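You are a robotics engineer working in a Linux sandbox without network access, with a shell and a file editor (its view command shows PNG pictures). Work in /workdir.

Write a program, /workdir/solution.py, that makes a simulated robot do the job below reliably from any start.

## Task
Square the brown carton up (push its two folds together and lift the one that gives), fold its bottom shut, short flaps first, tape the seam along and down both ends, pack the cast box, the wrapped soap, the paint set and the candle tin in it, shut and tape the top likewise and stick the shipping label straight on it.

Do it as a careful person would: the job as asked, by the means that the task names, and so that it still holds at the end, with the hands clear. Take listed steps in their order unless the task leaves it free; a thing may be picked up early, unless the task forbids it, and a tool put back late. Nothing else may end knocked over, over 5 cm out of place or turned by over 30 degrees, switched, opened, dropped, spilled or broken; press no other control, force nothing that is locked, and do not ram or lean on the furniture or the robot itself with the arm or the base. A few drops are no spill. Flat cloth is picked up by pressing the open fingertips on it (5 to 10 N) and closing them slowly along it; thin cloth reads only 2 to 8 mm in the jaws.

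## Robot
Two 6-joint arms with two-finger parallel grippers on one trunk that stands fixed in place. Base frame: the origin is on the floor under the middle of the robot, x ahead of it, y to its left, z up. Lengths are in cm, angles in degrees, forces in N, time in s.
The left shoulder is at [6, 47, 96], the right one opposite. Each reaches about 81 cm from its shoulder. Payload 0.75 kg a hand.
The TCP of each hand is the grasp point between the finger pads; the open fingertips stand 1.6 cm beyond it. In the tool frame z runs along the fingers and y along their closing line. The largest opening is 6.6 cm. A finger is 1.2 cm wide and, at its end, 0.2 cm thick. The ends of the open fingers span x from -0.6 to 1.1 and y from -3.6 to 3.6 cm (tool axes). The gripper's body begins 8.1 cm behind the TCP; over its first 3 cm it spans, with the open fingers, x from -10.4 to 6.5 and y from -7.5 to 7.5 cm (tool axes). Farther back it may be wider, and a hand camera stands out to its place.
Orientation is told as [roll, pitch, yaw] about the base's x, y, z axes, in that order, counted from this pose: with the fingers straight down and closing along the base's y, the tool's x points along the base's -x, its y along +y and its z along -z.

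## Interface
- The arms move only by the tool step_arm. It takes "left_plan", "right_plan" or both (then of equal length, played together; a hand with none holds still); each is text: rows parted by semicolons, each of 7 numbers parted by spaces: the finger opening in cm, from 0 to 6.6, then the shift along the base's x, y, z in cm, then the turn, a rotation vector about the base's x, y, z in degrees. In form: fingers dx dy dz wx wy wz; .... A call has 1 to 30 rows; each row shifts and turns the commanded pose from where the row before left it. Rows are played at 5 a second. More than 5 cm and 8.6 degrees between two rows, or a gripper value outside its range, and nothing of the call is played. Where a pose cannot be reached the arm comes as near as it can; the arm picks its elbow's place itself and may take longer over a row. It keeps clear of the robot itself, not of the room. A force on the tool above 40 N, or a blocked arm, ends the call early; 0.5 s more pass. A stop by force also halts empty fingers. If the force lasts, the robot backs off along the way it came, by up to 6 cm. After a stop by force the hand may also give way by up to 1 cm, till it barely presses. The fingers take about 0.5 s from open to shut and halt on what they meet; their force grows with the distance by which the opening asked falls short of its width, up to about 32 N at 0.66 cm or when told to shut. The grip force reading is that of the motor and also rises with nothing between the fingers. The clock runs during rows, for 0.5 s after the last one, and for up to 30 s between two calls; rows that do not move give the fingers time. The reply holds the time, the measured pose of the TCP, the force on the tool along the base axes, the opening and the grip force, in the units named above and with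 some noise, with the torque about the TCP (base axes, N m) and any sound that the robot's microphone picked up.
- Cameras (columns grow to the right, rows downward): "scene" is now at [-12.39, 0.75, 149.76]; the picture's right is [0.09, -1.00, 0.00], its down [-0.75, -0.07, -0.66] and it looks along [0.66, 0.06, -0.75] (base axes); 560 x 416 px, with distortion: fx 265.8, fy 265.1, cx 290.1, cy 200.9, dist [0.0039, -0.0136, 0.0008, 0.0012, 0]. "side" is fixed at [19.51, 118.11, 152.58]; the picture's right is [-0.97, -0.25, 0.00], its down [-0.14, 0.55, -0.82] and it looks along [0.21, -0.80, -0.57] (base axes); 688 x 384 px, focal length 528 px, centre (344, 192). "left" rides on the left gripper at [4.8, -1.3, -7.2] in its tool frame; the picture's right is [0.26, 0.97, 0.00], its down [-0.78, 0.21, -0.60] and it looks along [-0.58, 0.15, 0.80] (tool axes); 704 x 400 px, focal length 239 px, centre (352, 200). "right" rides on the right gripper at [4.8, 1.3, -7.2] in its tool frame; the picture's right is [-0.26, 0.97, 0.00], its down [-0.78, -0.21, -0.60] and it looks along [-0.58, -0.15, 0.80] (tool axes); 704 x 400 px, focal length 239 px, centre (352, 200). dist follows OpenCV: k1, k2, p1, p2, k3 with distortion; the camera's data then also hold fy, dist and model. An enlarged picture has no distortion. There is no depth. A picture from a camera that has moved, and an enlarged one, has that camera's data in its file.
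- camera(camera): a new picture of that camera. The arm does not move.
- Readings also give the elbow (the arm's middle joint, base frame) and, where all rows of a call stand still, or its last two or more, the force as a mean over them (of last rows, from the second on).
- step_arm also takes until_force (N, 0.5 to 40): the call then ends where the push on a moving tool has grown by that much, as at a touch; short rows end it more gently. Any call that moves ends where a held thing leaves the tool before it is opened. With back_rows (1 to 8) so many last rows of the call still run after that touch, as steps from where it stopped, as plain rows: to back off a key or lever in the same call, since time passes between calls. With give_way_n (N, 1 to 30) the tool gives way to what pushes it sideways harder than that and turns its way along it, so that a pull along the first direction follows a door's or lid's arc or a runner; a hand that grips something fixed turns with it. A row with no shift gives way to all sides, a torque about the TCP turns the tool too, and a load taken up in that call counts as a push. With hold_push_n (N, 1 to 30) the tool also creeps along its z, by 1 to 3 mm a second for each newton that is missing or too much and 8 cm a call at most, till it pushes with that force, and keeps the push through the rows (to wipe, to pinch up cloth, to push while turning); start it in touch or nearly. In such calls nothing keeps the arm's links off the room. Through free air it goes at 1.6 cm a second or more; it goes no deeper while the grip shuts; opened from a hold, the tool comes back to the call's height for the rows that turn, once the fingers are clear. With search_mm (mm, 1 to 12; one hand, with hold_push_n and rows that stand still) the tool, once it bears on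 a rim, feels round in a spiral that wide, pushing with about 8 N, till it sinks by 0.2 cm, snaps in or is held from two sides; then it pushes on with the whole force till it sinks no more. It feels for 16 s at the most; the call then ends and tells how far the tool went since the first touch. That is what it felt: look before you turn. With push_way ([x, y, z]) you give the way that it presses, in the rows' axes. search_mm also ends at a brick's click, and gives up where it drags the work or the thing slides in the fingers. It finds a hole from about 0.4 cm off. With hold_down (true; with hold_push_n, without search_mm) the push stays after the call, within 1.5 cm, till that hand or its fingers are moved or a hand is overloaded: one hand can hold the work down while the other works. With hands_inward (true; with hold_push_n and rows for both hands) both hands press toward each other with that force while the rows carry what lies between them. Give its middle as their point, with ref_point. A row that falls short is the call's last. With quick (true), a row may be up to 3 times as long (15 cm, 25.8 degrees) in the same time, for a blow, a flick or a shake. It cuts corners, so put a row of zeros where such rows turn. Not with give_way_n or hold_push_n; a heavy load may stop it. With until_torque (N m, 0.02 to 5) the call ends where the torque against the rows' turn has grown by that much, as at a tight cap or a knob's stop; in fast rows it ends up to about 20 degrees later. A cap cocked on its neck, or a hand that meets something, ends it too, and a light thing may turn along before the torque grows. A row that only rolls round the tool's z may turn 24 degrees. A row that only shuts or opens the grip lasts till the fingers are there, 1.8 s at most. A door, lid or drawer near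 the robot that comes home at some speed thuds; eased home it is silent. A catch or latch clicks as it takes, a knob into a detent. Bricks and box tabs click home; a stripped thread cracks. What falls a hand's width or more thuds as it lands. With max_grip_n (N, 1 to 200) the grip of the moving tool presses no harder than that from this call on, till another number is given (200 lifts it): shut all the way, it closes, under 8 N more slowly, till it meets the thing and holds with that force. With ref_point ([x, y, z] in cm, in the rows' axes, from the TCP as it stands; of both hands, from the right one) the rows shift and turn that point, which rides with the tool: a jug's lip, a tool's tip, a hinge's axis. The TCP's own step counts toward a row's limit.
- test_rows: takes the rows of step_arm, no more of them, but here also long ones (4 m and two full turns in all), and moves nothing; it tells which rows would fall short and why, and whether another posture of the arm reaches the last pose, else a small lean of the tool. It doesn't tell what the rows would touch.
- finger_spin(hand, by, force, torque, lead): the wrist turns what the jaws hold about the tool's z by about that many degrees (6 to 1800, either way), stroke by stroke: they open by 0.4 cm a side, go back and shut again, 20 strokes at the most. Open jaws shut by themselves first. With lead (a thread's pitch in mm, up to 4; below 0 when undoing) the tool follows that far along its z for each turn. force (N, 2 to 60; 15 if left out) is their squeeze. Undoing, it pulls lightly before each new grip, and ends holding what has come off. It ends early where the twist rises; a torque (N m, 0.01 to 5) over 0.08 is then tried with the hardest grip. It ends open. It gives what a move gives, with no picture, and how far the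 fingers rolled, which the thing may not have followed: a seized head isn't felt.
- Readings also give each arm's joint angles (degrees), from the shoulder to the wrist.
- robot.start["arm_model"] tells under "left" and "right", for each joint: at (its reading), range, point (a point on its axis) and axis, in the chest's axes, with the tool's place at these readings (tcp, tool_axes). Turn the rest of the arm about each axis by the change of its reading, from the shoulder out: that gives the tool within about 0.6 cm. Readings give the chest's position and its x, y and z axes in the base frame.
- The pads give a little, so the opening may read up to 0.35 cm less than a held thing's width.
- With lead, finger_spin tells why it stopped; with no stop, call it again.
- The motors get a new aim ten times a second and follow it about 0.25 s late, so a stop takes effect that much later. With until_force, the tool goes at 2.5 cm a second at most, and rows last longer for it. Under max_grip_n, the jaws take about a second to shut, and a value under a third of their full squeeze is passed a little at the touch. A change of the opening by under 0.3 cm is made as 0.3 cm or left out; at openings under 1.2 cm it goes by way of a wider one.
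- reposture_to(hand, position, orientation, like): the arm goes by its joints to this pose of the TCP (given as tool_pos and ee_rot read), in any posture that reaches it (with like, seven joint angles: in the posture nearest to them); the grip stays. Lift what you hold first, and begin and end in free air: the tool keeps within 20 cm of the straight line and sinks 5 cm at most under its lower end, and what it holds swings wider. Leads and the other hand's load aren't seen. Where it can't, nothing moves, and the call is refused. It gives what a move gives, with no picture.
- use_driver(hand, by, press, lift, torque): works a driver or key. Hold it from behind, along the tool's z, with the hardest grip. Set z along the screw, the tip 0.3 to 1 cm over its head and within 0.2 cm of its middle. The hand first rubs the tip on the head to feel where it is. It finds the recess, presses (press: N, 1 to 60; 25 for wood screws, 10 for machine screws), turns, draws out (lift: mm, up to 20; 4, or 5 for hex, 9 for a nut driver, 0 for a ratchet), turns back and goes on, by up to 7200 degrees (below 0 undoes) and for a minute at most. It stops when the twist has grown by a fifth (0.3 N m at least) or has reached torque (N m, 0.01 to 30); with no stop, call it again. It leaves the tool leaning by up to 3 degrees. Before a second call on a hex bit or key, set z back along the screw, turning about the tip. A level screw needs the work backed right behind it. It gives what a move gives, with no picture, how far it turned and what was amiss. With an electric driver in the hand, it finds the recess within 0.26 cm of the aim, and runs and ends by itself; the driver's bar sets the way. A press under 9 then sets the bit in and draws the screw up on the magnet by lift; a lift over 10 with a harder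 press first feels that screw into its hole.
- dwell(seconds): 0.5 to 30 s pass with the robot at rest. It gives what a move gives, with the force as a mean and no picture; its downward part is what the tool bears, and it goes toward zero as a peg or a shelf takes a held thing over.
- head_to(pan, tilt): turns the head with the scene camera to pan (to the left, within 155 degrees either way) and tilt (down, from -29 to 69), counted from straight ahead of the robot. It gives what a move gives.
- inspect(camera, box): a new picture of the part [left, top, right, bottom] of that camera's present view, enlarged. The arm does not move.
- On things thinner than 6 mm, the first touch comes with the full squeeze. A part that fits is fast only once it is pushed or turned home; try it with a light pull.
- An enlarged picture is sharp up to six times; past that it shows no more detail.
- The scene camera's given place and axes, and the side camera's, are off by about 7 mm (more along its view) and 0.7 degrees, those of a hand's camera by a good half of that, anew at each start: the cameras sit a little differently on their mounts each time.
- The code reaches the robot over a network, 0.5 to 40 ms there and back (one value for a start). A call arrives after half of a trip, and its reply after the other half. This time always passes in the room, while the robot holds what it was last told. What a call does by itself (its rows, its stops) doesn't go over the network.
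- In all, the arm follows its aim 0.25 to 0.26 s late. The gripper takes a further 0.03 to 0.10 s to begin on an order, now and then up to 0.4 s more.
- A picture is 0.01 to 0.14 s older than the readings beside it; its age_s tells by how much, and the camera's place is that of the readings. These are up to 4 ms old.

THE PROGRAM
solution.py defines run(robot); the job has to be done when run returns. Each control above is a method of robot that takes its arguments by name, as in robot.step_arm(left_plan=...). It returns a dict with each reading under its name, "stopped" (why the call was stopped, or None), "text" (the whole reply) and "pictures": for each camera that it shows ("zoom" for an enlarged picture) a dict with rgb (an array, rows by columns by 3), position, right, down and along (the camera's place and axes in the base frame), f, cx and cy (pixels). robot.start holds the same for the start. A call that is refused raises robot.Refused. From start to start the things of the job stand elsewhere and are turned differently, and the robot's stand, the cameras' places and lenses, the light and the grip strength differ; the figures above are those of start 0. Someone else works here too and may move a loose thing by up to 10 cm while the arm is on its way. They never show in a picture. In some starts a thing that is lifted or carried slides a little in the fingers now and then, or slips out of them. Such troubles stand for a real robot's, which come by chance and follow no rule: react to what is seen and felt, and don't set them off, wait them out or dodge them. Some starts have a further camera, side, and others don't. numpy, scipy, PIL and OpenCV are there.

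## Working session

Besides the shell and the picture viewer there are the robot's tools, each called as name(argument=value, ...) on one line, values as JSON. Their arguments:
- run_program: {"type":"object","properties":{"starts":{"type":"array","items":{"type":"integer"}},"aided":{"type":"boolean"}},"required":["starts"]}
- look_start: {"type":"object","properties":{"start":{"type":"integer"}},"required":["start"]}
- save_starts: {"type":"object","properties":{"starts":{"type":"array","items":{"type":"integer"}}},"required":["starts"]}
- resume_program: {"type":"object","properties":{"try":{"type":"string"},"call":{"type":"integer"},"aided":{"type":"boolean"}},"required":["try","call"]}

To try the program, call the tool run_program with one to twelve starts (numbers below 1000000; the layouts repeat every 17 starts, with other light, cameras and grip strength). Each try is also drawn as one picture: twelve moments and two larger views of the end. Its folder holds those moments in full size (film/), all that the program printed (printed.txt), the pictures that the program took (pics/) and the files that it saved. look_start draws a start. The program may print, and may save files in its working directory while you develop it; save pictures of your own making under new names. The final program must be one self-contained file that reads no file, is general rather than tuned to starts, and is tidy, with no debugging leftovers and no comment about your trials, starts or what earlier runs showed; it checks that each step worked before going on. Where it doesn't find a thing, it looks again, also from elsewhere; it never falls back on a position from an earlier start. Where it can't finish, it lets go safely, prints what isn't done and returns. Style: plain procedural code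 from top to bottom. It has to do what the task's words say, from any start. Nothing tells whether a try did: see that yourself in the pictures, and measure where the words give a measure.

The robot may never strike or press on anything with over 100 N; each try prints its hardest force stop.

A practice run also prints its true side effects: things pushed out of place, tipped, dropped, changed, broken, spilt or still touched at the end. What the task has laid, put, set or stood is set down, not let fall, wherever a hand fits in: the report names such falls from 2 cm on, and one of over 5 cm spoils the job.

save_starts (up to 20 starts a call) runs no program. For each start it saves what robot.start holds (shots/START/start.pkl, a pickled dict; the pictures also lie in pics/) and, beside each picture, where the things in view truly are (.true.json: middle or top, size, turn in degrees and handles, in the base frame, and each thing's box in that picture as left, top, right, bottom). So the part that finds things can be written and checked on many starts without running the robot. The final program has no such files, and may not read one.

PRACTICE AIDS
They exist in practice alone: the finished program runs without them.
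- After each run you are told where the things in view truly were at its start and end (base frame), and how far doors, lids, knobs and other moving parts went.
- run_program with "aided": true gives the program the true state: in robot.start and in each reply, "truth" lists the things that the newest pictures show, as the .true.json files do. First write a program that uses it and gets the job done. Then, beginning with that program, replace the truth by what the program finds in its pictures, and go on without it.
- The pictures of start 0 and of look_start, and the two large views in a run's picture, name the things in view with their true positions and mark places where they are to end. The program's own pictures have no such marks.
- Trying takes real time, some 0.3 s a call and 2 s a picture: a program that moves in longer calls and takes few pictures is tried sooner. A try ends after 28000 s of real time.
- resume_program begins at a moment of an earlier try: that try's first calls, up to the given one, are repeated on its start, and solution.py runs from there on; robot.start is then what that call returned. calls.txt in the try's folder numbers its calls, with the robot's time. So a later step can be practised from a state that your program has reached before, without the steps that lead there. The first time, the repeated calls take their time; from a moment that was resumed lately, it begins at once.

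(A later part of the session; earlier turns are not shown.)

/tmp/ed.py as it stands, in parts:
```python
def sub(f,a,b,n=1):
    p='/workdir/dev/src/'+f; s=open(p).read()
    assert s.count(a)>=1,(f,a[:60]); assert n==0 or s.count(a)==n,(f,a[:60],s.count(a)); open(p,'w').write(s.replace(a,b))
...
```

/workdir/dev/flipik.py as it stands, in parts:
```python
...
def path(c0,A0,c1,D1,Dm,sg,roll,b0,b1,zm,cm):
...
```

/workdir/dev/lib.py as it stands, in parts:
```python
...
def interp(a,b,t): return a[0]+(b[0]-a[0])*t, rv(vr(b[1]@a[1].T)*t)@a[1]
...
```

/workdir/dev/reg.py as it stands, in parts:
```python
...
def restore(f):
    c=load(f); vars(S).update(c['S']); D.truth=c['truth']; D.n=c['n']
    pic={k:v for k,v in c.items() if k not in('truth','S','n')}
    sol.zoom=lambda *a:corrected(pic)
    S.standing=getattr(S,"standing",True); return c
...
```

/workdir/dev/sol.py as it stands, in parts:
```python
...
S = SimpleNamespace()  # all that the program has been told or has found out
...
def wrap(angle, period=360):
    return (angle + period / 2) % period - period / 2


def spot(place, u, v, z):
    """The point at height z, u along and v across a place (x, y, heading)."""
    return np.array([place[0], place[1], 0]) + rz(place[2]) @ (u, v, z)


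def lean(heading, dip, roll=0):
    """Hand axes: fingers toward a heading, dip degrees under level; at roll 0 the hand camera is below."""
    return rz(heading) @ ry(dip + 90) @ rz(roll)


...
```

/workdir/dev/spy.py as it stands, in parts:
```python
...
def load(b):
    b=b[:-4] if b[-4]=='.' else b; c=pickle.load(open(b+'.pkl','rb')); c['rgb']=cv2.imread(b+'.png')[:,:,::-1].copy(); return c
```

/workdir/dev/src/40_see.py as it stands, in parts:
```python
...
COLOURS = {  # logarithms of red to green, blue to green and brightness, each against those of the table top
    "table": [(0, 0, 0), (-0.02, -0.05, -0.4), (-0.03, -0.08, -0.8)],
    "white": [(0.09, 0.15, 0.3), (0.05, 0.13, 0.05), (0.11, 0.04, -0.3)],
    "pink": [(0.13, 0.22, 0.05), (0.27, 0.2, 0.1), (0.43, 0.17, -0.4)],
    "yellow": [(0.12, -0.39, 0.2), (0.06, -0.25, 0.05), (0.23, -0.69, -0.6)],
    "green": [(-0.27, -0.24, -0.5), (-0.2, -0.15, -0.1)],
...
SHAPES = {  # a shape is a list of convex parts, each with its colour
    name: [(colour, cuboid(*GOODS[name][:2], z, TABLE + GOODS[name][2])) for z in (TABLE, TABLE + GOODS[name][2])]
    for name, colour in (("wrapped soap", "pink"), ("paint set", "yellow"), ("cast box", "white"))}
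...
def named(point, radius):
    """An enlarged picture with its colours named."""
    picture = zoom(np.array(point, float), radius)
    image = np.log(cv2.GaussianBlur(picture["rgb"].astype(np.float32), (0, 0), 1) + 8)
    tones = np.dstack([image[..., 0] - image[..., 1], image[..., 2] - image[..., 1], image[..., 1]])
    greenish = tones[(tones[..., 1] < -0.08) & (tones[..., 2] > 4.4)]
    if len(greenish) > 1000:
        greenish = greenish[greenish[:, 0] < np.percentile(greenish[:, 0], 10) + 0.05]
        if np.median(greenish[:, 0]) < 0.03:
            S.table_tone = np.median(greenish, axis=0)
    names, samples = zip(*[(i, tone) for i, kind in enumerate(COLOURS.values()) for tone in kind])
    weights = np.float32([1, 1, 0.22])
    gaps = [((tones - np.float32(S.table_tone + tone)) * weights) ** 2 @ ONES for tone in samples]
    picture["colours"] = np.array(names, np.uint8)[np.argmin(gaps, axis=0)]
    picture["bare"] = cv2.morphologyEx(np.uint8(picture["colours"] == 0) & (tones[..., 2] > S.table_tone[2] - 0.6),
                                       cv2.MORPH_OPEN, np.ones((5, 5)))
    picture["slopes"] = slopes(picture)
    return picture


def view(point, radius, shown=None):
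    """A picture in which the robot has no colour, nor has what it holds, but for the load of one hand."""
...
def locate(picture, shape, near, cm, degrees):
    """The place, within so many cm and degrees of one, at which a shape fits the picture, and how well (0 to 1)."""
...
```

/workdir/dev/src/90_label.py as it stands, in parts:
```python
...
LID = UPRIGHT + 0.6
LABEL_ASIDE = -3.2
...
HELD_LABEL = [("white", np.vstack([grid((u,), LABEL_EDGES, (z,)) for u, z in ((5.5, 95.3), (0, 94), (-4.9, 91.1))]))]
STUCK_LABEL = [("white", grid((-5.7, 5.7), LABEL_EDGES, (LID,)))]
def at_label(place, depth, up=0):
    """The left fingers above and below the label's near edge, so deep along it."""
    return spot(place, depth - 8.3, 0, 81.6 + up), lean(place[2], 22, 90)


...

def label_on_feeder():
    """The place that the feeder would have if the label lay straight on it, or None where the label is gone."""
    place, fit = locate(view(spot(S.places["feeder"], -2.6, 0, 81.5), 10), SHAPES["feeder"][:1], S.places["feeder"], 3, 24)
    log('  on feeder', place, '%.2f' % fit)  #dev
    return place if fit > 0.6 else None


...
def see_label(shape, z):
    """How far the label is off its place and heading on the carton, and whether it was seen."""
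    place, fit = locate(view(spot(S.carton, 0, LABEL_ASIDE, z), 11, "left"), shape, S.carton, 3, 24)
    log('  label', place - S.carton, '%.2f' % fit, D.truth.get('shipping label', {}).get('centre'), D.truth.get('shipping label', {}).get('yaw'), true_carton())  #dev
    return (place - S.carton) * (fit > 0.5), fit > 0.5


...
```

```bash
cd /workdir; cat dev/src/70_flaps.py; cat /tmp/cm.py; cat dev/reg.py
```

```text
# ---------------------------------------------------------------- the standing carton
# Its place has u toward the robot and v to the right. Flap angles count inward from upright.
BOTTOM_UP, UPRIGHT = 90.85, 83.4  # heights of the short flaps' hinges
STANDING = sheet(22.6, 15.6, (TABLE + 0.5, TABLE + 9.5))


def carton_shape(angles):
    shape = [("brown", cuboid(22.4, 15.5, TABLE, angles["hinge"] + 0.45))]
    for name, axis, side in (("short", 0, 1), ("short", 0, -1), ("left", 1, -1), ("right", 1, 1)):
        c, s = cos_sin(angles[name])
        if c > 0.3:
            corners = np.array([(side * ((11.15, 7.7)[axis] - r * s), w * (7.4, 11.0)[axis], angles["hinge"] + 0.35 * axis + r * c)
                                for r in (-2, FLAP) for w in (-1, 1)])
            shape.append(("brown", corners[:, (axis, 1 - axis, 2)]))
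    return shape


def carton_block(place):
    corners = np.vstack([corners for _, corners in carton_shape(S.flaps)])
    low, high = corners.min(axis=0), corners.max(axis=0)
    return across(place, (low[1] + high[1]) / 2), 11.3, (high[1] - low[1]) / 2, high[2]


def note_carton(place=None, **flaps):
    S.flaps.update(flaps)
    S.carton = S.carton if place is None else np.array(place, float)
    S.blocks["carton"], S.standing = carton_block(S.carton), True


def find_carton(cm, degrees):
    place, fit = locate(view(spot(S.carton, 0, 0, TABLE + 9), 17 + cm), carton_shape(S.flaps), S.carton, cm, degrees)
    log('  carton', place, true_carton(place), '%.2f' % fit, flaps())  #dev
    return place, fit


def follow_carton():
    """Look how far the carton has slid under the hands."""
    place, fit = find_carton(2, 6)
    if fit > 0.7:
        note_carton(place)


def see_carton(*other_flaps):
    """Look for the carton with the hands out of the way, first where and as it should be."""
    park()
    found = []
    for cm, degrees in ((3, 8), (14, 45), (20, 90)):
        picture = view(spot(S.carton, 0, 0, TABLE + 10), 18 + cm)
        for angles in (S.flaps, *[S.flaps | other for other in other_flaps]):
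            found.append((*locate(picture, carton_shape(angles), S.carton, cm, degrees), angles))
            log('  carton', found[-1][0], true_carton(found[-1][0]), '%.2f' % found[-1][1], *list(angles.values())[1:], flaps())  #dev
        place, fit, angles = max(found, key=lambda one: one[1])
        if fit > 0.88:
            break
    if fit < 0.75:
        raise Trouble("the carton does not stand as it should")
    note_carton(place, **angles)
    check_things()


def moved(a, b):
    return np.hypot(*(a - b)[:2]) > 1.3 or abs(wrap(a[2] - b[2], 180)) > 5


def come_to_carton(poses_at):
    """Bring the hands to poses at the carton and look again from there, as it may have been moved meanwhile."""
    before = S.carton
    travel(**poses_at(before))
    if moved(find_carton(11, 15)[0], before):
        see_carton()
        travel(**poses_at(S.carton))


def pinching(place, up=0):
    """The right hand on the right flap; but a carton that is open at both ends shears, and takes a hand on each short flap."""
    if S.flaps["hinge"] == UPRIGHT or S.flaps["short"] > 80:
        return {"right": (spot(place, 0, HALF_WIDTH, S.flaps["hinge"] + 4.2 + up), lean(place[2] + 180, 90))}
    hands = {}
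    for h, s in SIDE.items():
        for dip in range(70, 111, 8):
            hands[h] = spot(place, s * HALF_LENGTH, 0, BOTTOM_UP + 3 + up), lean(place[2] + 90 * s, dip)
            if stretch(h, hands[h]) < 58.5:
                break
    return hands


def way_room(place, least):
    """The room for shifting the carton to a place."""
    way = np.linspace(S.carton, place, 6)
    return least_of(least, lambda: place[0] - S.table_x[0] - 7, lambda: floor_room(STANDING, way[2:]) + 0.5,
                    lambda: slack([pinching(p, 1) for p in way[2::3]] + [pinching(place, 6.5)], least))


def shift_carton(place, meanwhile=None):
    """Take the carton to a place: two hands carry it, one slides it."""
    hands = list(pinching(place))
    if "left" not in hands:
        park("left")
    S.width.update({h: OPEN for h in hands})
    come_to_carton(lambda p: pinching(p, 6.5))
    move(**pinching(S.carton), cm=1.5)
    for h in hands:
        jaws(force=12 if h == "left" else 22, **{h: 0})  # the left pads give where the hands' dips change unlike
    st('pinched', *hands)  #dev
    way = [pinching(p, 1.2 * (len(hands) - 1)) for p in np.linspace(S.carton, place, 9)]
    press(**per_hand(way + [pinching(place)]), cm=1, degrees=4)
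    st('shifted', *hands)  #dev
    note_carton(place)
    if meanwhile:
        meanwhile()
    jaws(**{h: 4 for h in hands})
    move(**pinching(place, 6.5), cm=2)
    see_carton()


def place_for(room_of, headings):
    """A place where some work has room and to which the carton can be slid."""
    options = [(0, S.carton)] + [(0.7 + 0.3 * cost, place) for cost, place in places_near(S.carton, headings)]
    return choose(options, lambda place, least: least_of(least, lambda: room_of(place, least), lambda: way_room(place, least)))[0]


def bring_carton(room_of, headings):
    for _ in range(3):
        place = place_for(room_of, headings)
        if not moved(place, S.carton):
            return
        shift_carton(place)


# ---------------------------------------------------------------- folding the flaps
def at_short_flaps(place, angle, reach_out=3.4):
    """Open hands astride the end walls, the inner fingers on the short flaps."""
    c, s = cos_sin(angle)
    radius = np.interp(angle, (60, 130), (5.5, 4.5))
    return {h: (spot(place, side * (HALF_LENGTH - radius * s + reach_out), 1.5 * side, S.flaps["hinge"] + radius * c),
                lean(place[2] + 90 * side, 76)) for h, side in SIDE.items()}


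def over_long_flap(angle):
    """Distance from the seam and height of a fingertip on a long flap."""
    c, s = cos_sin(angle)
    gap = 0.2 + 0.85 * abs(cos_sin(angle - 45)[1])
    return HALF_WIDTH - 6 * s + gap * c, S.flaps["hinge"] + 0.35 + 6 * c + gap * s


def at_long_flap(place, h, angle):
    v, z = over_long_flap(angle)
    return spot(place, 0, -SIDE[h] * v, z), lean(place[2] + 90 * SIDE[h], 45)


def bracing(place):
    return spot(place, 0, -8.4, UPRIGHT - 1), lean(place[2] + 90, 45)


def holding_seam(place, angle):
    """The left hand at the near end, one finger on the left flap; when that is shut the other is on the right one."""
    v, z = over_long_flap(angle)
    return spot(place, 7.5, 1.6 - v, z), lean(place[2] + 180, 55)


def folding_room(place, least):
    steps = [{h: at_long_flap(place, h, angle) for h in HANDS} for angle in (105, 40, -25)]
    steps += [at_short_flaps(place, angle) for angle in (-20, 130)] + [{"left": holding_seam(place, a)} for a in (20, 105)]
    return slack(steps, least - 0.5) + 0.5


def crease_short_flaps(first):
    """Fold both short flaps in from an angle and pinch them against the end walls, so that they stay down."""
    S.width.update(left=OPEN, right=OPEN)
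    come_to_carton(lambda place: raised(at_short_flaps(place, first), 6))
    swept = (move(**at_short_flaps(S.carton, first), cm=1.5)
             and press(**per_hand([at_short_flaps(S.carton, angle) for angle in range(first + 10, 131, 10)]), cm=1.1)
             and max(np.linalg.norm(behind(h)) for h in HANDS) < 1.5)
    st('130')  #dev
    if swept:
        for width, reach_out in ((4.5, 2.6), (2.6, 2.8), (1, 3.0)):
            S.width.update(left=width, right=width)
            press(**raised(at_short_flaps(S.carton, 130, reach_out), -0.5), cm=0.2, max_grip_n=20)
        ask("dwell", seconds=3)
        st('creased')  #dev
        S.width.update(left=OPEN, right=OPEN)
        press(**raised(at_short_flaps(S.carton, 130, 1.8), -0.3), cm=0.3, max_grip_n=200)
    move(**raised(at_short_flaps(S.carton, 130, 1.8), 14), cm=1.8)
    note_carton(short=95 if swept else 40)
    return swept


def fold_long_flaps():
    """Fold both long flaps and leave the left hand on the seam; tells whether they have come down."""
    def arc(h, first=-25):
        return [at_long_flap(S.carton, h, angle) for angle in (*range(first, 106, 10), 108)]

    def outside(place):
        return {h: shifted(at_long_flap(place, h, min(-25, S.flaps[h] - 20)), rz(place[2]) @ (0, -2.5 * SIDE[h], 1)) for h in HANDS}

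    S.width.update(left=OPEN, right=OPEN)
    come_to_carton(outside)
    if S.flaps["hinge"] == UPRIGHT:  # the spread flap is too soft to stand against the other one
        move(left=bracing(S.carton), right=arc("right")[0], cm=1.2)
        press(right=arc("right"), cm=1.1)
        st('right', pos=True)  #dev
        press(left=arc("left", -45), cm=1.1)
    else:
        move(**{h: arc(h)[0] for h in HANDS}, cm=1.2)
        press(**{h: arc(h) for h in HANDS}, cm=1.1)
    st('long', pos=True)  #dev
    if max(abs(where(h)[0][2] - S.flaps["hinge"] - 0.9) for h in HANDS) > 0.9:
        press(*[[at_long_flap(S.carton, h, angle) for angle in range(90, -1, -15)] for h in HANDS], cm=1.5)
        lift(6, *HANDS)
        note_carton(short=70, left=10, right=10)
        return False
    press(left=[at_long_flap(S.carton, "left", angle) for angle in range(90, -1, -10)], cm=1.3)
    S.width["left"] = 3.2
    move(left=[shifted(S.goal["left"], rz(S.carton[2]) @ (2, -3, 5)), shifted(holding_seam(S.carton, 10), 5 * UP),
               holding_seam(S.carton, 10)])
    press(left=[holding_seam(S.carton, angle) for angle in range(20, 111, 10)], cm=1)
    move(right=shifted(where("right"), rz(S.carton[2]) @ (0, 5, 7)), cm=1.5)
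    st('held', 'left', pos=True)  #dev
    if where("left")[0][2] > S.flaps["hinge"] + 1.9:
        back_off({"left": 9 * UP})
        note_carton(left=50, right=50)
        return False
    note_carton(left=90, right=90)
    S.busy = {"left"}
    follow_carton()
    return True


def fold_shut(room_of):
    for first in (-20, -40, -40, -40):
        if max(S.flaps["left"], S.flaps["right"]) < 30:
            bring_carton(room_of, range(145, 176, 5))
        if (S.flaps["short"] > 80 or crease_short_flaps(first)) and fold_long_flaps():
            return
        see_carton({"short": 0}, {"left": 0, "right": 0}, {"left": 50, "right": 50})
    raise Trouble("the flaps do not fold shut")


import sys; sys.path.insert(0,'/workdir/dev')
from reg import *
pal=np.zeros((256,3),np.uint8); pal[:9]=[(120,160,120),(255,255,255),(200,150,255),(0,255,255),(0,200,0),(60,120,180),(0,140,255),(0,0,255),(40,40,40)]; pal[255]=(255,0,0)
T=[]
for a in sys.argv[1:]:
    r,n=a.split(':'); c=restore(glob.glob('runs/%s/my/%03d*.png'%(r,int(n)))[0]); p=view(0*UP,1,'left'); T.append(np.vstack([c['rgb'][:400,:550,::-1],pal[p['colours']][:400,:550]])); print(S.table_tone)
cv2.imwrite('v/a.png',np.hstack(T))
"""offline regression of the vision on saved pictures"""
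import sys,glob,pickle,types; sys.path.insert(0,'/workdir/dev')
import sol; from sol import *; import spy; from spy import load,D
np.set_printoptions(precision=1,suppress=True,linewidth=190)
G=vars(sol); G.update(D=D,log=lambda *a:None); exec(open('/workdir/dev/extra.py').read(),G)
def restore(f):
    c=load(f); vars(S).update(c['S']); D.truth=c['truth']; D.n=c['n']
    pic={k:v for k,v in c.items() if k not in('truth','S','n')}
    sol.zoom=lambda *a:corrected(pic)
    S.standing=getattr(S,"standing",True); return c
true_carton=G['true_carton']; true_error=G['true_error']
```

```bash
cd /workdir; cat dev/src/20_camera.py; cat /tmp/p1.py; cat dev/world.py; cat build
```

```text
# ---------------------------------------------------------------- the head camera
HEAD = 0, 42  # pan and tilt


def corrected(picture, error=None):
    """The picture with its camera's place and axes as they truly are."""
    error = S.camera_error if error is None else error
    axes = turn(error[3:]) @ np.column_stack([picture["right"], picture["down"], picture["along"]])
    return dict(picture, eye=picture["position"] + error[:3], axes=axes)


def project(picture, points):
    local = (np.atleast_2d(points) - picture["eye"]) @ picture["axes"]
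    return local[:, :2] / local[:, 2:] * picture["f"] + (picture["cx"], picture["cy"])


def on_level(picture, pixels, z):
    flat = (np.atleast_2d(pixels) - (picture["cx"], picture["cy"])) / picture["f"]
    rays = np.column_stack([flat, np.ones(len(flat))]) @ picture["axes"].T
    return picture["eye"] + rays * ((z - picture["eye"][2]) / rays[:, 2:])


def zoom(point, radius):
    """An enlarged picture that shows radius cm above and below a point."""
    view = corrected(S.view)
    rows, columns = S.view_size
    u, v = project(view, point)[0]
    high = min(view["f"] * radius / ((point - view["eye"]) @ view["axes"][:, 2]), rows / 2 - 1)
    wide = high * columns / rows
    u, v = np.clip(u, wide, columns - wide), np.clip(v, high, rows - high)
    box = [int(u - wide), int(v - high), int(u + wide), int(v + high)]
    return corrected(ask("inspect", camera="scene", box=box)["pictures"]["zoom"])


def aim_head(pan, tilt):
    ask("head_to", pan=pan, tilt=tilt)
    picture = ask("camera", camera="scene")["pictures"]["scene"]
    S.view_size = picture["rgb"].shape[:2]
    S.view = {name: value for name, value in picture.items() if name != "rgb"}


def begin(robot):
    S.robot, S.heard, S.places, S.taken, S.busy = robot, "", {}, set(), set()
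    S.flaps = dict(hinge=BOTTOM_UP, short=0, left=0, right=0)
    S.reply = {name: value for name, value in robot.start.items() if name != "pictures"}
    S.zero, S.lag = ({h: np.zeros(6) for h in HANDS} for _ in range(2))
    S.goal, S.aim, S.taken_from, S.doubts, S.standing = {}, {}, {}, [], False
    S.slip, S.gun_rest = np.zeros(6), np.zeros(3)
    S.width, S.load = {h: OPEN for h in HANDS}, {h: [] for h in HANDS}
    S.camera_error, S.table_tone = np.zeros(6), np.array([-0.08, -0.18, 5.25])
    S.blocks = dict(ROOM, unknown=((40, 0, 0), 200, 200, TABLE + 8), behind=((83, 0, 0), 20, 100, 125.0))
    for h in HANDS:
        anchor(h)
    aim_head(*HEAD)


import sys; sys.path.insert(0,'/workdir/dev')
from world import *
for s in map(int,sys.argv[1:]):
    setup(s); t0=time.time(); S.flaps=dict(hinge=BOTTOM_UP,short=0,left=0,right=0)
    flat,tube,u=plan_squaring(0,under_right_fold,True); r0=ROOMS[-1]
    def room_of(place, least):
        return least_of(least, lambda: floor_room(OVERHANG, [place]) + 1, lambda: floor_room(TUBE, [place]) + 0.5,
                        lambda: slack([{"right": astride_right_fold(place, 136)}] + to_side_flaps(place), least) - 0.5)
    tube = sol.choose([(0.03 * abs(tube[1] + v + 4), across(tube, v)) for v in range(0, 13, 2)], room_of, 1.2)[0]
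    S.carton=tube; place,dip=plan_standing(); r1=ROOMS[-1]
    end=np.r_[spot(place,-19.85,0,0)[:2],place[2]]; gaps=[]
    for t in np.linspace(0,1,21):
        p=tube+(end-tube)*t**3; c,s_=cos_sin(max(0,(dip-34)*t-9)); up=min(2.2,12*t)*(t>0.15)
        gaps.append(clearance(placed(np.array([(12.2-d*c,v,TABLE+up+d*s_) for d in np.linspace(5,24.4,30) for v in(-11.2,11.2)]),p),[ROOM['deck']]))
    note_carton(np.r_[spot(place,4 if s==0 else 1.5,0,0)[:2],place[2]+90]); cl=place_for(closing_room,range(145,176,5))
    print(s,'sq',flat,tube,'%.1f'%r0,'stand',place,dip,'%.1f deck %.1f'%(r1,min(gaps)),'close',cl,'%.1f way %.1f'%(ROOMS[-1],way_room(cl,-9)),'t%.0f'%(time.time()-t0),flush=True)
"""true layouts for offline planning"""
import sys,pickle,glob,time; sys.path.insert(0,'/workdir/dev')
import sol; from sol import *; from spy import load
np.set_printoptions(precision=1,suppress=True,linewidth=190)
N={'feeder':'label feeder','tape gun':'red tape gun'}
def truths():
    try: return pickle.load(open('/workdir/dev/truths.pkl','rb'))
    except OSError: pass
    from layouts import things
    T={s:dict(things(s)) for s in range(17)}
    for f in glob.glob('/workdir/runs/06[34]_*/my/*survey*.pkl'): T[int(f.split('start')[1].split('/')[0])%17].update(pickle.load(open(f,'rb'))['truth'])
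    pickle.dump(T,open('/workdir/dev/truths.pkl','wb')); return T
def setup(s):
    T=truths()[s]
    if s==16: T={'label feeder':dict(centre=[52,28],yaw=-90),'red tape gun':dict(centre=[48,-42],yaw=30),**T}
    pass; S.zero={h:np.zeros(6) for h in HANDS}; S.load={h:[] for h in HANDS}; S.places={}; S.taken=set(); S.blocks=dict(ROOM); S.width={h:OPEN for h in HANDS}
    for n in LYING:
        t=T.get(N.get(n,n))
        if t: note(n,np.r_[t['centre'][:2],t['yaw']+90*(n=='feeder')])
        else: print('no',n)
    foot=T['leaflet']['centre'][0]-10.5 if 'leaflet' in T else 62+14*(s==0); S.table_x=(32 if s==0 else 18,foot); S.blocks.update({('leaflet',i):((foot+20+3.8*i,T['leaflet']['centre'][1] if 'leaflet' in T else T['brown carton']['centre'][1]-5,0),20,25,top) for i,top in enumerate((80,86,92,101))})
    t=T['brown carton']; S.carton=np.r_[t['centre'][:2],t['yaw']+90]
_c=sol.choose; ROOMS=[]
def ch(*a):
    r=_c(*a); ROOMS.append(r[1]); return r
sol.choose=ch
def why(steps,tag=''):
    for i,st in enumerate(steps):
        for h,pose in st.items():
            pts=hand_points(pose,OPEN,S.load[h]); c={k:clearance(pts,[b]) for k,b in S.blocks.items() if k not in('table','carton')}; k=min(c,key=c.get)
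            q=inverse(h,pose); r=reach(h,pose)
            if c[k]<1.5 or r<6: print('    ',tag,i,h,'reach %.0f'%r,q.round(0) if r<6 else '',k,'%.1f'%c[k])
def whyf(points,places,tag=''):
    P=np.vstack([placed(points,p) for p in places]); c={k:clearance(P,[b]) for k,b in S.blocks.items() if k not in('table','carton')}; print('    ',tag,{k:round(float(v),1) for k,v in c.items() if v<2})

S.flaps=dict(hinge=BOTTOM_UP,short=0,left=0,right=0); S.slip=np.zeros(6)
#!/usr/bin/env python3
"""build [final] | build [RUN STEP] [-u LAST]; lines ending in #dev are dropped from the final"""
import sys,glob,pickle,os,re
os.chdir('/workdir'); a=sys.argv[1:]
src=''.join(open(f).read() for f in sorted(glob.glob('dev/src/*.py')))
clean=''.join(l for l in src.splitlines(True) if not l.rstrip().endswith('#dev')).rstrip()+'\n'
open('dev/sol.py','w').write(clean)
if a==['final']: open('solution.py','w').write(clean); compile(clean,'s','exec'); print('final',len(clean.splitlines()),'lines'); sys.exit()
until=None; resume=None; exp=''
if '-x' in a: i=a.index('-x'); exp=open(a[i+1]).read(); a=a[:i]+a[i+2:]
if '-u' in a: i=a.index('-u'); until=int(a[i+1]); a=a[:i]+a[i+2:]
if a:
    run=os.path.basename(sorted(glob.glob('runs/'+a[0]+('' if '_' in a[0] else '*')))[0]); resume=(run,int(a[1]))
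    print('try',run,'call',pickle.load(open('runs/%s/ck/%02d.pkl'%resume,'rb'))['n'])
src+='\nimport sys; sys.path.insert(0,"/workdir/dev")\nfrom spy import log,st,D,flaps,drive\nexec(open("/workdir/dev/extra.py").read())\ndef run(robot): drive(robot,globals(),%r,%r)\n'%(resume,until)
src+=exp
compile(src,'s','exec'); open('solution.py','w').write(src)
```

```bash
cd /workdir; cp -r dev/src dev/src_088; cat > dev/e1.py <<'EOF'
from ed import *
sub('40_see.py','''    picture["colours"] = np.array(names, np.uint8)[np.argmin(gaps, axis=0)]
''','''    picture["colours"] = np.array(names, np.uint8)[np.argmin(gaps, axis=0)]
    picture["colours"][picture["rgb"].min(axis=2) > 245] = list(COLOURS).index("white")
''')
sub('90_label.py','''    return spot(place, depth - 8.3, 0, 81.6 + up), lean(place[2], 22, 90)
''','''    dip = np.interp(spot(place, -28, 0, 0)[0], (13, 20), (42, 22))  # steeper where the wrist is over the robot's deck
    return spot(place, depth - 8.3, 0, 81.6 + up), lean(place[2], dip, 90)
''')
sub('90_label.py','''def label_on_feeder():
    """The place that the feeder would have if the label lay straight on it, or None where the label is gone."""
    place, fit = locate(view(spot(S.places["feeder"], -2.6, 0, 81.5), 10), SHAPES["feeder"][:1], S.places["feeder"], 3, 24)
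''','''def view_label(point, shown=None):
    """A view in which the label is white all over, with its print and in any light."""
    picture = view(point, 11, shown)
    picture["colours"][np.isin(picture["colours"], [list(COLOURS).index(name) for name in ("pink", "red")])] = list(COLOURS).index("white")
    return picture


def label_on_feeder():
    """The place that the feeder would have if the label lay straight on it, or None where the label is gone."""
    place, fit = locate(view_label(spot(S.places["feeder"], -2.6, 0, 81.5)), SHAPES["feeder"][:1], S.places["feeder"], 3, 24)
''')
sub('90_label.py','''locate(view(spot(S.carton, 0, LABEL_ASIDE, z), 11, "left"), shape''','''locate(view_label(spot(S.carton, 0, LABEL_ASIDE, z), "left"), shape''')
EOF
cd dev && python3 e1.py && cd .. && ./build final && cat > /tmp/tl.py <<'EOF'
import sys,re; sys.path.insert(0,'/workdir/dev')
from reg import *
for r in sorted(glob.glob('runs/088_*')):
    fs=sorted(glob.glob(r+'/my/*label*.png'))
    for f in fs:
        c=restore(f); nm=f.split('/')[-1]
        T=D.truth.get('shipping label',{})
        if 'on_feeder' in nm:
            print(r[5:],nm,label_on_feeder(),S.places['feeder'],T.get('yaw'))
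        elif 'see_label' in nm:
            held=len(S.load['left'])>0
            print(r[5:],nm,held,see_label(HELD_LABEL,93) if held else see_label(STUCK_LABEL,LID), 'true', wrap(T.get('yaw',np.nan)-D.truth.get('brown carton',{}).get('yaw',np.nan),90))
EOF
ls runs/088_start261/my | tail -12; python3 /tmp/tl.py
```

```text
final 1955 lines
353_z_named-view.pkl
353_z_named-view.png
360_z_named-view.pkl
360_z_named-view.png
362_z_named-view.pkl
362_z_named-view.png
376_z_named-view.pkl
376_z_named-view.png
377_z_named-view.pkl
377_z_named-view.png
378_z_named-view.pkl
378_z_named-view.png
```

```bash
cd /workdir; cat > /tmp/tl.py <<'EOF'
import sys,re; sys.path.insert(0,'/workdir/dev')
from reg import *
for r in sorted(glob.glob('runs/088_*')):
    L=open(r+'/log.txt').read().splitlines()
    for l in L:
        m=re.match(r'\s*\[?\s*(\d+)\D.*?  (on feeder|label) \[',l)
        if not m: continue
        n=int(m.group(1)); fs=[f for k in (n,n-1,n+1) for f in glob.glob(r+'/my/%03d*.png'%k)]
        c=restore(fs[0]); T=D.truth.get('shipping label',{})
        print(r[9:],l[:95])
        if m.group(2)=='on feeder': print('      ->',label_on_feeder(),S.places['feeder'],T.get('yaw'))
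        else:
            held=len(S.load['left'])>0
            print('      ->',held,see_label(HELD_LABEL,93) if held else see_label(STUCK_LABEL,LID))
EOF
grep -n "label" runs/088_start261/log.txt | head; python3 /tmp/tl.py
```

```text
207:348 == 8 sticking the label on  t=790 wall=1416
211:356 label l e(0.2,-0.0,0.1) F(-11,6,14) w0.1 fbf=90 kbf=90 lbf=90 ftf=90 ktf=90 ltf=98 lw=89
212:360   label [  4.98  -3.1  -19.42] 0.85 [39.8, -3.2, 92.6] -105.0 [ 39.41  -6.95 164.  ]
216:378   label [-5.62  3.3  19.21] 0.95 [33.6, -0.1, 84.0] -85.0 [ 39.58  -6.61 165.  ]
start258 458   on feeder [ 42.08   9.84 -37.24] 0.98
      -> [ 42.1   9.8 -37.6] [ 42.1   9.8 -37.4] -127.0
start258 465   label [-0.2   0.36 -0.1 ] 0.90 [40.3, -4.1, 92.4] -115.0 [ 39.13  -7.27 155.  ]
      -> True (array([-0.2,  0.4, -0.1]), np.True_)
start258 484   label [-0.3   0.06  0.  ] 0.94 [40.0, -4.3, 84.0] -115.0 [ 39.13  -7.27 155.  ]
      -> False (array([-0.3,  0.1, -0.4]), np.True_)
start259 496   on feeder [54.76 24.94 -1.3 ] 0.96
      -> [54.8 24.9 -1.3] [54.7 24.9 -0.9] -91.0
start259 503   label [-0.46 -0.2   0.23] 0.71 [39.0, -3.3, 92.4] -107.0 [ 38.44  -6.18 163.  ]
      -> True (array([-0.5, -0.2, -0.1]), np.True_)
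start259 521   label [0.4 0.2 0. ] 0.94 [39.7, -2.8, 84.0] -107.0 [ 38.54  -6.08 163.  ]
      -> False (array([0.4, 0.2, 0.4]), np.True_)
start261 353   on feeder [50.16 22.7  -0.54] 0.96
      -> [50.2 22.7 -0.5] [50.2 22.8 -0.5] -90.0
start261 360   label [  4.98  -3.1  -19.42] 0.85 [39.8, -3.2, 92.6] -105.0 [ 39.41  -6.95 164.  ]
      -> True (array([-0.4,  0.5, -0.1]), np.True_)
start261 378   label [-5.62  3.3  19.21] 0.95 [33.6, -0.1, 84.0] -85.0 [ 39.58  -6.61 165.  ]
      -> False (array([-5.6,  3.3, 19.2]), np.True_)
start262 354   on feeder [53.63 23.88 28.88] 0.94
      -> [53.6 23.9 28.9] [53.5 23.9 28.5] -62.0
start262 361   label [0.1 0.5 0.4] 0.90 [38.0, -6.3, 93.1] -104.0 [ 37.55 -10.08 166.  ]
      -> True (array([0.1, 0.5, 0.1]), np.True_)
start262 381   label [-0.44 -0.3  -0.49] 0.94 [37.8, -7.1, 84.0] -105.0 [ 37.55  -9.98 166.  ]
      -> False (array([-0.4, -0.3, -0.5]), np.True_)
start263 393   on feeder [ 51.05  20.51 -29.53] 0.96
      -> [ 51.1  20.5 -29.5] [ 51.1  20.5 -29.6] -120.0
start263 400   label [-1.42  0.24 -0.81] 0.93 [39.8, -4.0, 91.9] -111.0 [ 39.54  -7.26 159.  ]
      -> True (array([-1.4,  0.2, -0.8]), np.True_)
start263 417   label [ 0.62 -0.2   0.74] 0.94 [40.6, -4.9, 84.0] -113.0 [ 39.21  -7.91 156.  ]
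      -> False (array([ 0.6, -0.2,  0.7]), np.True_)
start264 358   on feeder [ 54.81  24.14 -27.87] 0.96
      -> [ 54.8  24.1 -27.9] [ 54.7  24.1 -28.2] -118.0
start264 366   label [-1.46  0.6  -0.31] 0.82 [39.0, -3.5, 92.2] -108.0 [ 38.86  -7.12 162.  ]
      -> True (array([-1.5,  0.6, -0.1]), np.True_)
start264 385   label [ 0.7   0.14 -0.37] 0.94 [40.3, -3.8, 84.0] -108.0 [ 38.76  -7.02 162.  ]
      -> False (array([ 0.7,  0.1, -0.4]), np.True_)
start266 344   on feeder [58.12 30.37 17.8 ] 0.91
      -> [58.1 30.4 17.8] [58.2 30.4 17.7] -72.0
start266 351   label [0.4  1.1  1.35] 0.95 [39.0, -3.2, 93.1] -108.0 [ 38.29  -7.27 161.  ]
      -> True (array([0.4, 1.1, 1.3]), np.True_)
start266 372   label [-0.74 -0.62 -0.91] 0.96 [38.7, -4.3, 84.0] -110.0 [ 38.49  -6.87 161.  ]
      -> False (array([-0.7, -0.6, -0.9]), np.True_)
start267 379   on feeder [41.05 32.35 -2.  ] 0.96
      -> [41.  32.4 -2. ] [41.  32.4 -1.6] -91.0
start267 388   label [-5.1   2.82 40.54] 0.40 [37.6, 32.4, 81.5] -91.0 [ 38.02  -8.55 167.  ]
      -> True (array([-0.,  0.,  0.]), np.False_)
start267 389   on feeder [41.11 32.35 -1.58] 0.83
      -> [41.1 32.4 -1.6] [41.  32.4 -1.6] -91.0
start267 395   on feeder [41.05 32.35 -1.91] 0.96
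      -> [41.  32.4 -1.9] [41.  32.4 -1.9] -91.0
start267 404   label [-5.3   2.98 34.94] 0.38 [37.6, 32.4, 81.5] -91.0 [ 38.02  -8.55 167.  ]
      -> True (array([-0.,  0.,  0.]), np.False_)
start267 405   on feeder [41.09 32.35 -1.54] 0.83
      -> [41.1 32.4 -1.5] [41.  32.4 -1.9] -91.0
start267 411   on feeder [41.05 32.35 -2.04] 0.96
      -> [41.  32.4 -2. ] [41.  32.4 -1.7] -91.0
start267 420   label [-4.98  2.76 41.25] 0.40 [37.6, 32.4, 81.5] -91.0 [ 38.02  -8.55 167.  ]
      -> True (array([-0.,  0.,  0.]), np.False_)
start267 421   on feeder [41.09 32.35  0.09] 0.83
      -> [41.1 32.4  0.1] [41.  32.4 -1.7] -91.0
start268 355   on feeder [49.68 23.28  0.04] 0.98
      -> [49.7 23.3  0. ] [49.6 23.3  0.8] -90.0
start268 362   label [-0.34  0.42  0.19] 0.93 [39.0, -3.4, 92.8] -108.0 [ 38.56  -7.02 162.  ]
      -> True (array([-0.3,  0.4,  0.4]), np.True_)
start268 382   label [ 0.14 -0.06  0.  ] 0.96 [39.5, -3.8, 84.0] -108.0 [ 38.56  -7.02 162.  ]
      -> False (array([ 0.1, -0.1,  0. ]), np.True_)
start269 386   on feeder [ 55.02  28.69 -13.04] 0.96
      -> [ 55.   28.7 -13. ] [ 55.   28.7 -13.1] -103.0
start269 393   label [-1.82  0.6  -0.08] 0.90 [38.1, -3.6, 92.0] -109.0 [ 37.96  -7.22 162.  ]
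      -> True (array([-1.8,  0.6,  0. ]), np.True_)
start269 413   label [ 1.   -0.36  0.91] 0.94 [39.9, -4.4, 84.0] -107.0 [ 37.96  -7.12 162.  ]
      -> False (array([ 1. , -0.4,  0.9]), np.True_)
```

```bash
cd /workdir; ./lgs 088_start265 1 3 | cut -c1-230; python3 /tmp/p1.py 10 0 2 3 15 16 5
```

```text
 27 == 1 finding the things t=35 wall=77
 28 table (18, np.float64(58.0)) -20.0 [69.1, -23.7, 87.3]
 29 saw feeder [51.7 10.72 16.87] 0.92 
 29 saw candle tin [38.64 30.76 0. ] 0.96 err [ 0.14 -0.34 -0. ]
 29 saw wrapped soap [34.5 5.64 44.46] 1.0 err [-0.3 -0.46 -0.54]
 29 saw cast box [30.24 16.54 30. ] 1.0 err [-0.16 -0.36 -1. ]
 30 saw tape gun [ 44.93 -57.29 13.52] 0.96 err [-0.97 -0.59 -0.48]
 30 saw paint set [ 18.45 -49.65 3.48] 0.71 err [-3.55 -3.25 88.48]
 30 == 2 squaring the carton up t=35 wall=125
 31 tube 2 err [-0.14 -0.38 -1.01] 0.88 | (29.0,-16.5,74.2) -68 0
 31 chose (array([ 30. , -13.5 , 20.99]), array([ 33.22, -21.9 , 4.99]), 1) room 1.2
 34 on r e(0.1,0.2,0.6) F(-3,-5,22) | (29.1,-16.4,74.2) -68 0
 35 dragged r e(0.4,0.2,0.7) F(-6,-8,14) | (30.8,-12.6,74.2) -68 0
 39 tube 2 err [-0.16 -0.34 -1. ] 0.91 | (30.8,-12.6,74.2) -68 0
 39 chose (array([ 30.64, -12.94, 21. ]), array([ 34.94, -24.14, 5. ]), 1) room 1.1
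 42 down l(27.4,-1.2,74.3) e(0.2,0.0,0.5) F(-6,10,11) w0.0 r(40.4,-38.4,74.3) e(-0.0,0.0,0.4) F(-8,-3,15) | (30.8,-12.6,74.2) -68 0
 44 in l(27.5,-1.2,74.3) e(0.2,0.0,0.2) F(-1,5,-1) w0.0 r(39.6,-37.1,74.4) e(-0.0,-0.9,-0.3) F(8,-8,-3) | (30.7,-11.9,74.2) -69 0
 45 arc l e(0.2,0.1,0.1) F(-2,8,6) w0.0 r e(0.8,-1.8,-0.5) F(5,-13,-4) lw=29 | (30.5,-11.9,74.6) -70 2
 46 arc l e(0.5,0.3,-0.1) F(1,3,-1) w0.0 r e(0.9,-1.5,0.2) F(10,-14,8) lbf=5 lw=52 | (31.3,-11.7,74.2) -68 0
 47 risen? 1.00 lbf=5 lw=52 | (31.3,-11.7,74.2) -68 0
 49 risen l e(1.1,0.6,-0.1) F(5,0,2) w0.0 r e(0.7,0.0,1.0) F(7,-1,10) lw=95 | (36.1,-23.1,74.5) -88 2
 53 tube 38 err [-0.8 -0.58 -0.25] 0.96 | (35.8,-23.3,74.2) -86 0
 53 chose (array([ 35. , -23.88, 3.75]), array([ 35. , -23.88, 3.75]), 1) room 1.1
 56 down l(35.4,-11.8,74.5) e(0.2,-0.1,0.5) F(-6,8,8) w0.0 r(36.4,-45.9,83.9) e(-0.1,-0.0,0.1) F(1,-0,3) lw=34 | (35.8,-23.3,74.2) -86 0
 58 in l(35.6,-11.8,74.5) e(0.4,-0.1,0.1) F(2,-3,0) w0.0 r(36.1,-42.6,83.7) e(-0.1,-0.1,-0.1) F(5,-1,-3) lw=37 | (35.8,-22.7,74.2) -86 0
 59 arc l e(0.3,0.0,-0.1) F(5,-7,-2) w0.0 r e(0.2,-0.1,-0.0) F(2,-1,-4) lw=54 | (35.9,-22.7,74.3) -85 1
 60 risen l e(0.7,0.3,-0.2) F(-5,11,5) w0.0 r e(0.6,-0.1,0.9) F(-5,-2,14) lw=94 | (36.2,-23.5,74.2) -85 0
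 61 left r e(0.6,-0.0,0.8) F(-4,-2,14) lw=94 | (36.2,-23.5,74.2) -85 0
 62 136 r e(0.5,-0.3,0.9) F(-6,-9,17) lw=135 | (36.4,-24.2,74.2) -85 0
 62 chose [ 34.48 -15.9 3.75] room 1.2
 68 tube 90 err [-0.46 -0.2 -0.23] 0.95 | (35.5,-16.7,74.2) -85 0
 68 == 3 standing it on end t=142 wall=288
 68 chose (array([ 31.5, -10.5, 10. ]), 96) room -0.5
 72 gripped l e(0.1,0.3,-0.3) F(-1,-1,2) w0.3 r e(0.1,-0.0,-0.2) F(0,-0,2) w0.3 | (35.5,-16.5,74.2) -85 0
 73 ! tip_up<stand_on_end ['left hand out of reach, approached as far as the arm can: row 17 (row 17: the arm is stretched; short by 0.5 cm and 2.0 degrees)']
 73 aloft l e(0.0,0.0,0.0) F(-2,7,-1) w0.3 r e(0.0,0.0,0.0) F(-4,-7,-3) w0.3 lbf=4 | (32.2,-15.6,83.8) -84 42
 75 stood l e(-0.5,-0.4,1.8) F(-9,10,11) w0.3 r e(0.3,0.2,0.3) F(-5,-5,6) w0.3 rbf=7 ltf=8 | (24.8,-10.8,88.3) -78 93
 79 stood l e(0.1,-0.1,2.3) F(-7,8,14) w0.3 r e(0.7,0.1,1.2) F(-2,-5,14) w0.3 lbf=-6 rbf=8 | (29.0,-10.8,86.4) -78 77
 83 stood l e(-0.8,-0.4,1.6) F(-11,9,9) w0.3 r e(-0.1,0.4,1.4) F(-12,-8,17) w0.4 rbf=7 | (33.8,-9.5,83.8) -79 55
 90 carton [ 29.94 -10.4 100.81] [ 7.35 1.26 -0.19] 0.82 0 0 0 rw=85 | (30.1,-10.2,78.7) -79 23
 91 carton [ 30. -10.5 101.88] [7.41 1.16 0.88] 0.84 0 0 0 rw=85 | (30.1,-10.2,78.7) -79 23
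 92 carton [ 30.05 -10.5 101.25] [7.46 1.16 0.25] 0.86 0 0 0 rw=85 | (30.1,-10.2,78.7) -79 23
 93 == 4 shutting and taping the bottom t=221 wall=460
10 sq [ 30.  -13.5  22. ] [ 32.5 -11.9   5. ] 1.2 stand [ 31.5 -10.5  10. ] 104 -0.1 deck 0.5 close [ 33. -12. 170.] 0.8 way 0.8 t20
0 sq [42.9 10.  12. ] [45.4 -1.7 12. ] 1.2 stand [41.  0.  0.] 96 0.2 deck 6.3 close [ 41.  -9. 160.] -0.3 way 1.7 t8
2 sq [ 37.5   0.  -12. ] [ 36.7  -3.9 -12. ] 0.9 stand [33.  0.  0.] 112 1.5 deck 3.9 close [ 34.5  -4.5 160. ] 2.0 way 2.8 t8
3 sq [ 33.  -10.5  26. ] [ 37.9 -17.3   5. ] 0.4 stand [31.5 -7.5  0. ] 96 0.3 deck 0.9 close [ 34.5  -9.  160. ] 2.0 way 2.3 t22
15 sq [ 35.5 -12.5   0. ] [ 35.5 -11.5   0. ] 1.0 stand [31.5 -9.  10. ] 104 0.1 deck 0.5 close [ 36.  -10.5 170. ] 2.0 way 2.0 t10
16 sq [35.8  2.5 26. ] [38.9 -3.8 26. ] 1.1 stand [33.  -7.5 20. ] 112 1.5 deck 1.6 close [ 34.5  -7.5 160. ] 2.0 way 2.8 t1
5 sq [35.5 -2.5  0. ] [35.5 -3.5  0. ] 1.0 stand [33.  -4.5 10. ] 112 1.5 deck 2.6 close [ 34.5  -4.5 160. ] 2.0 way 2.8 t1
```

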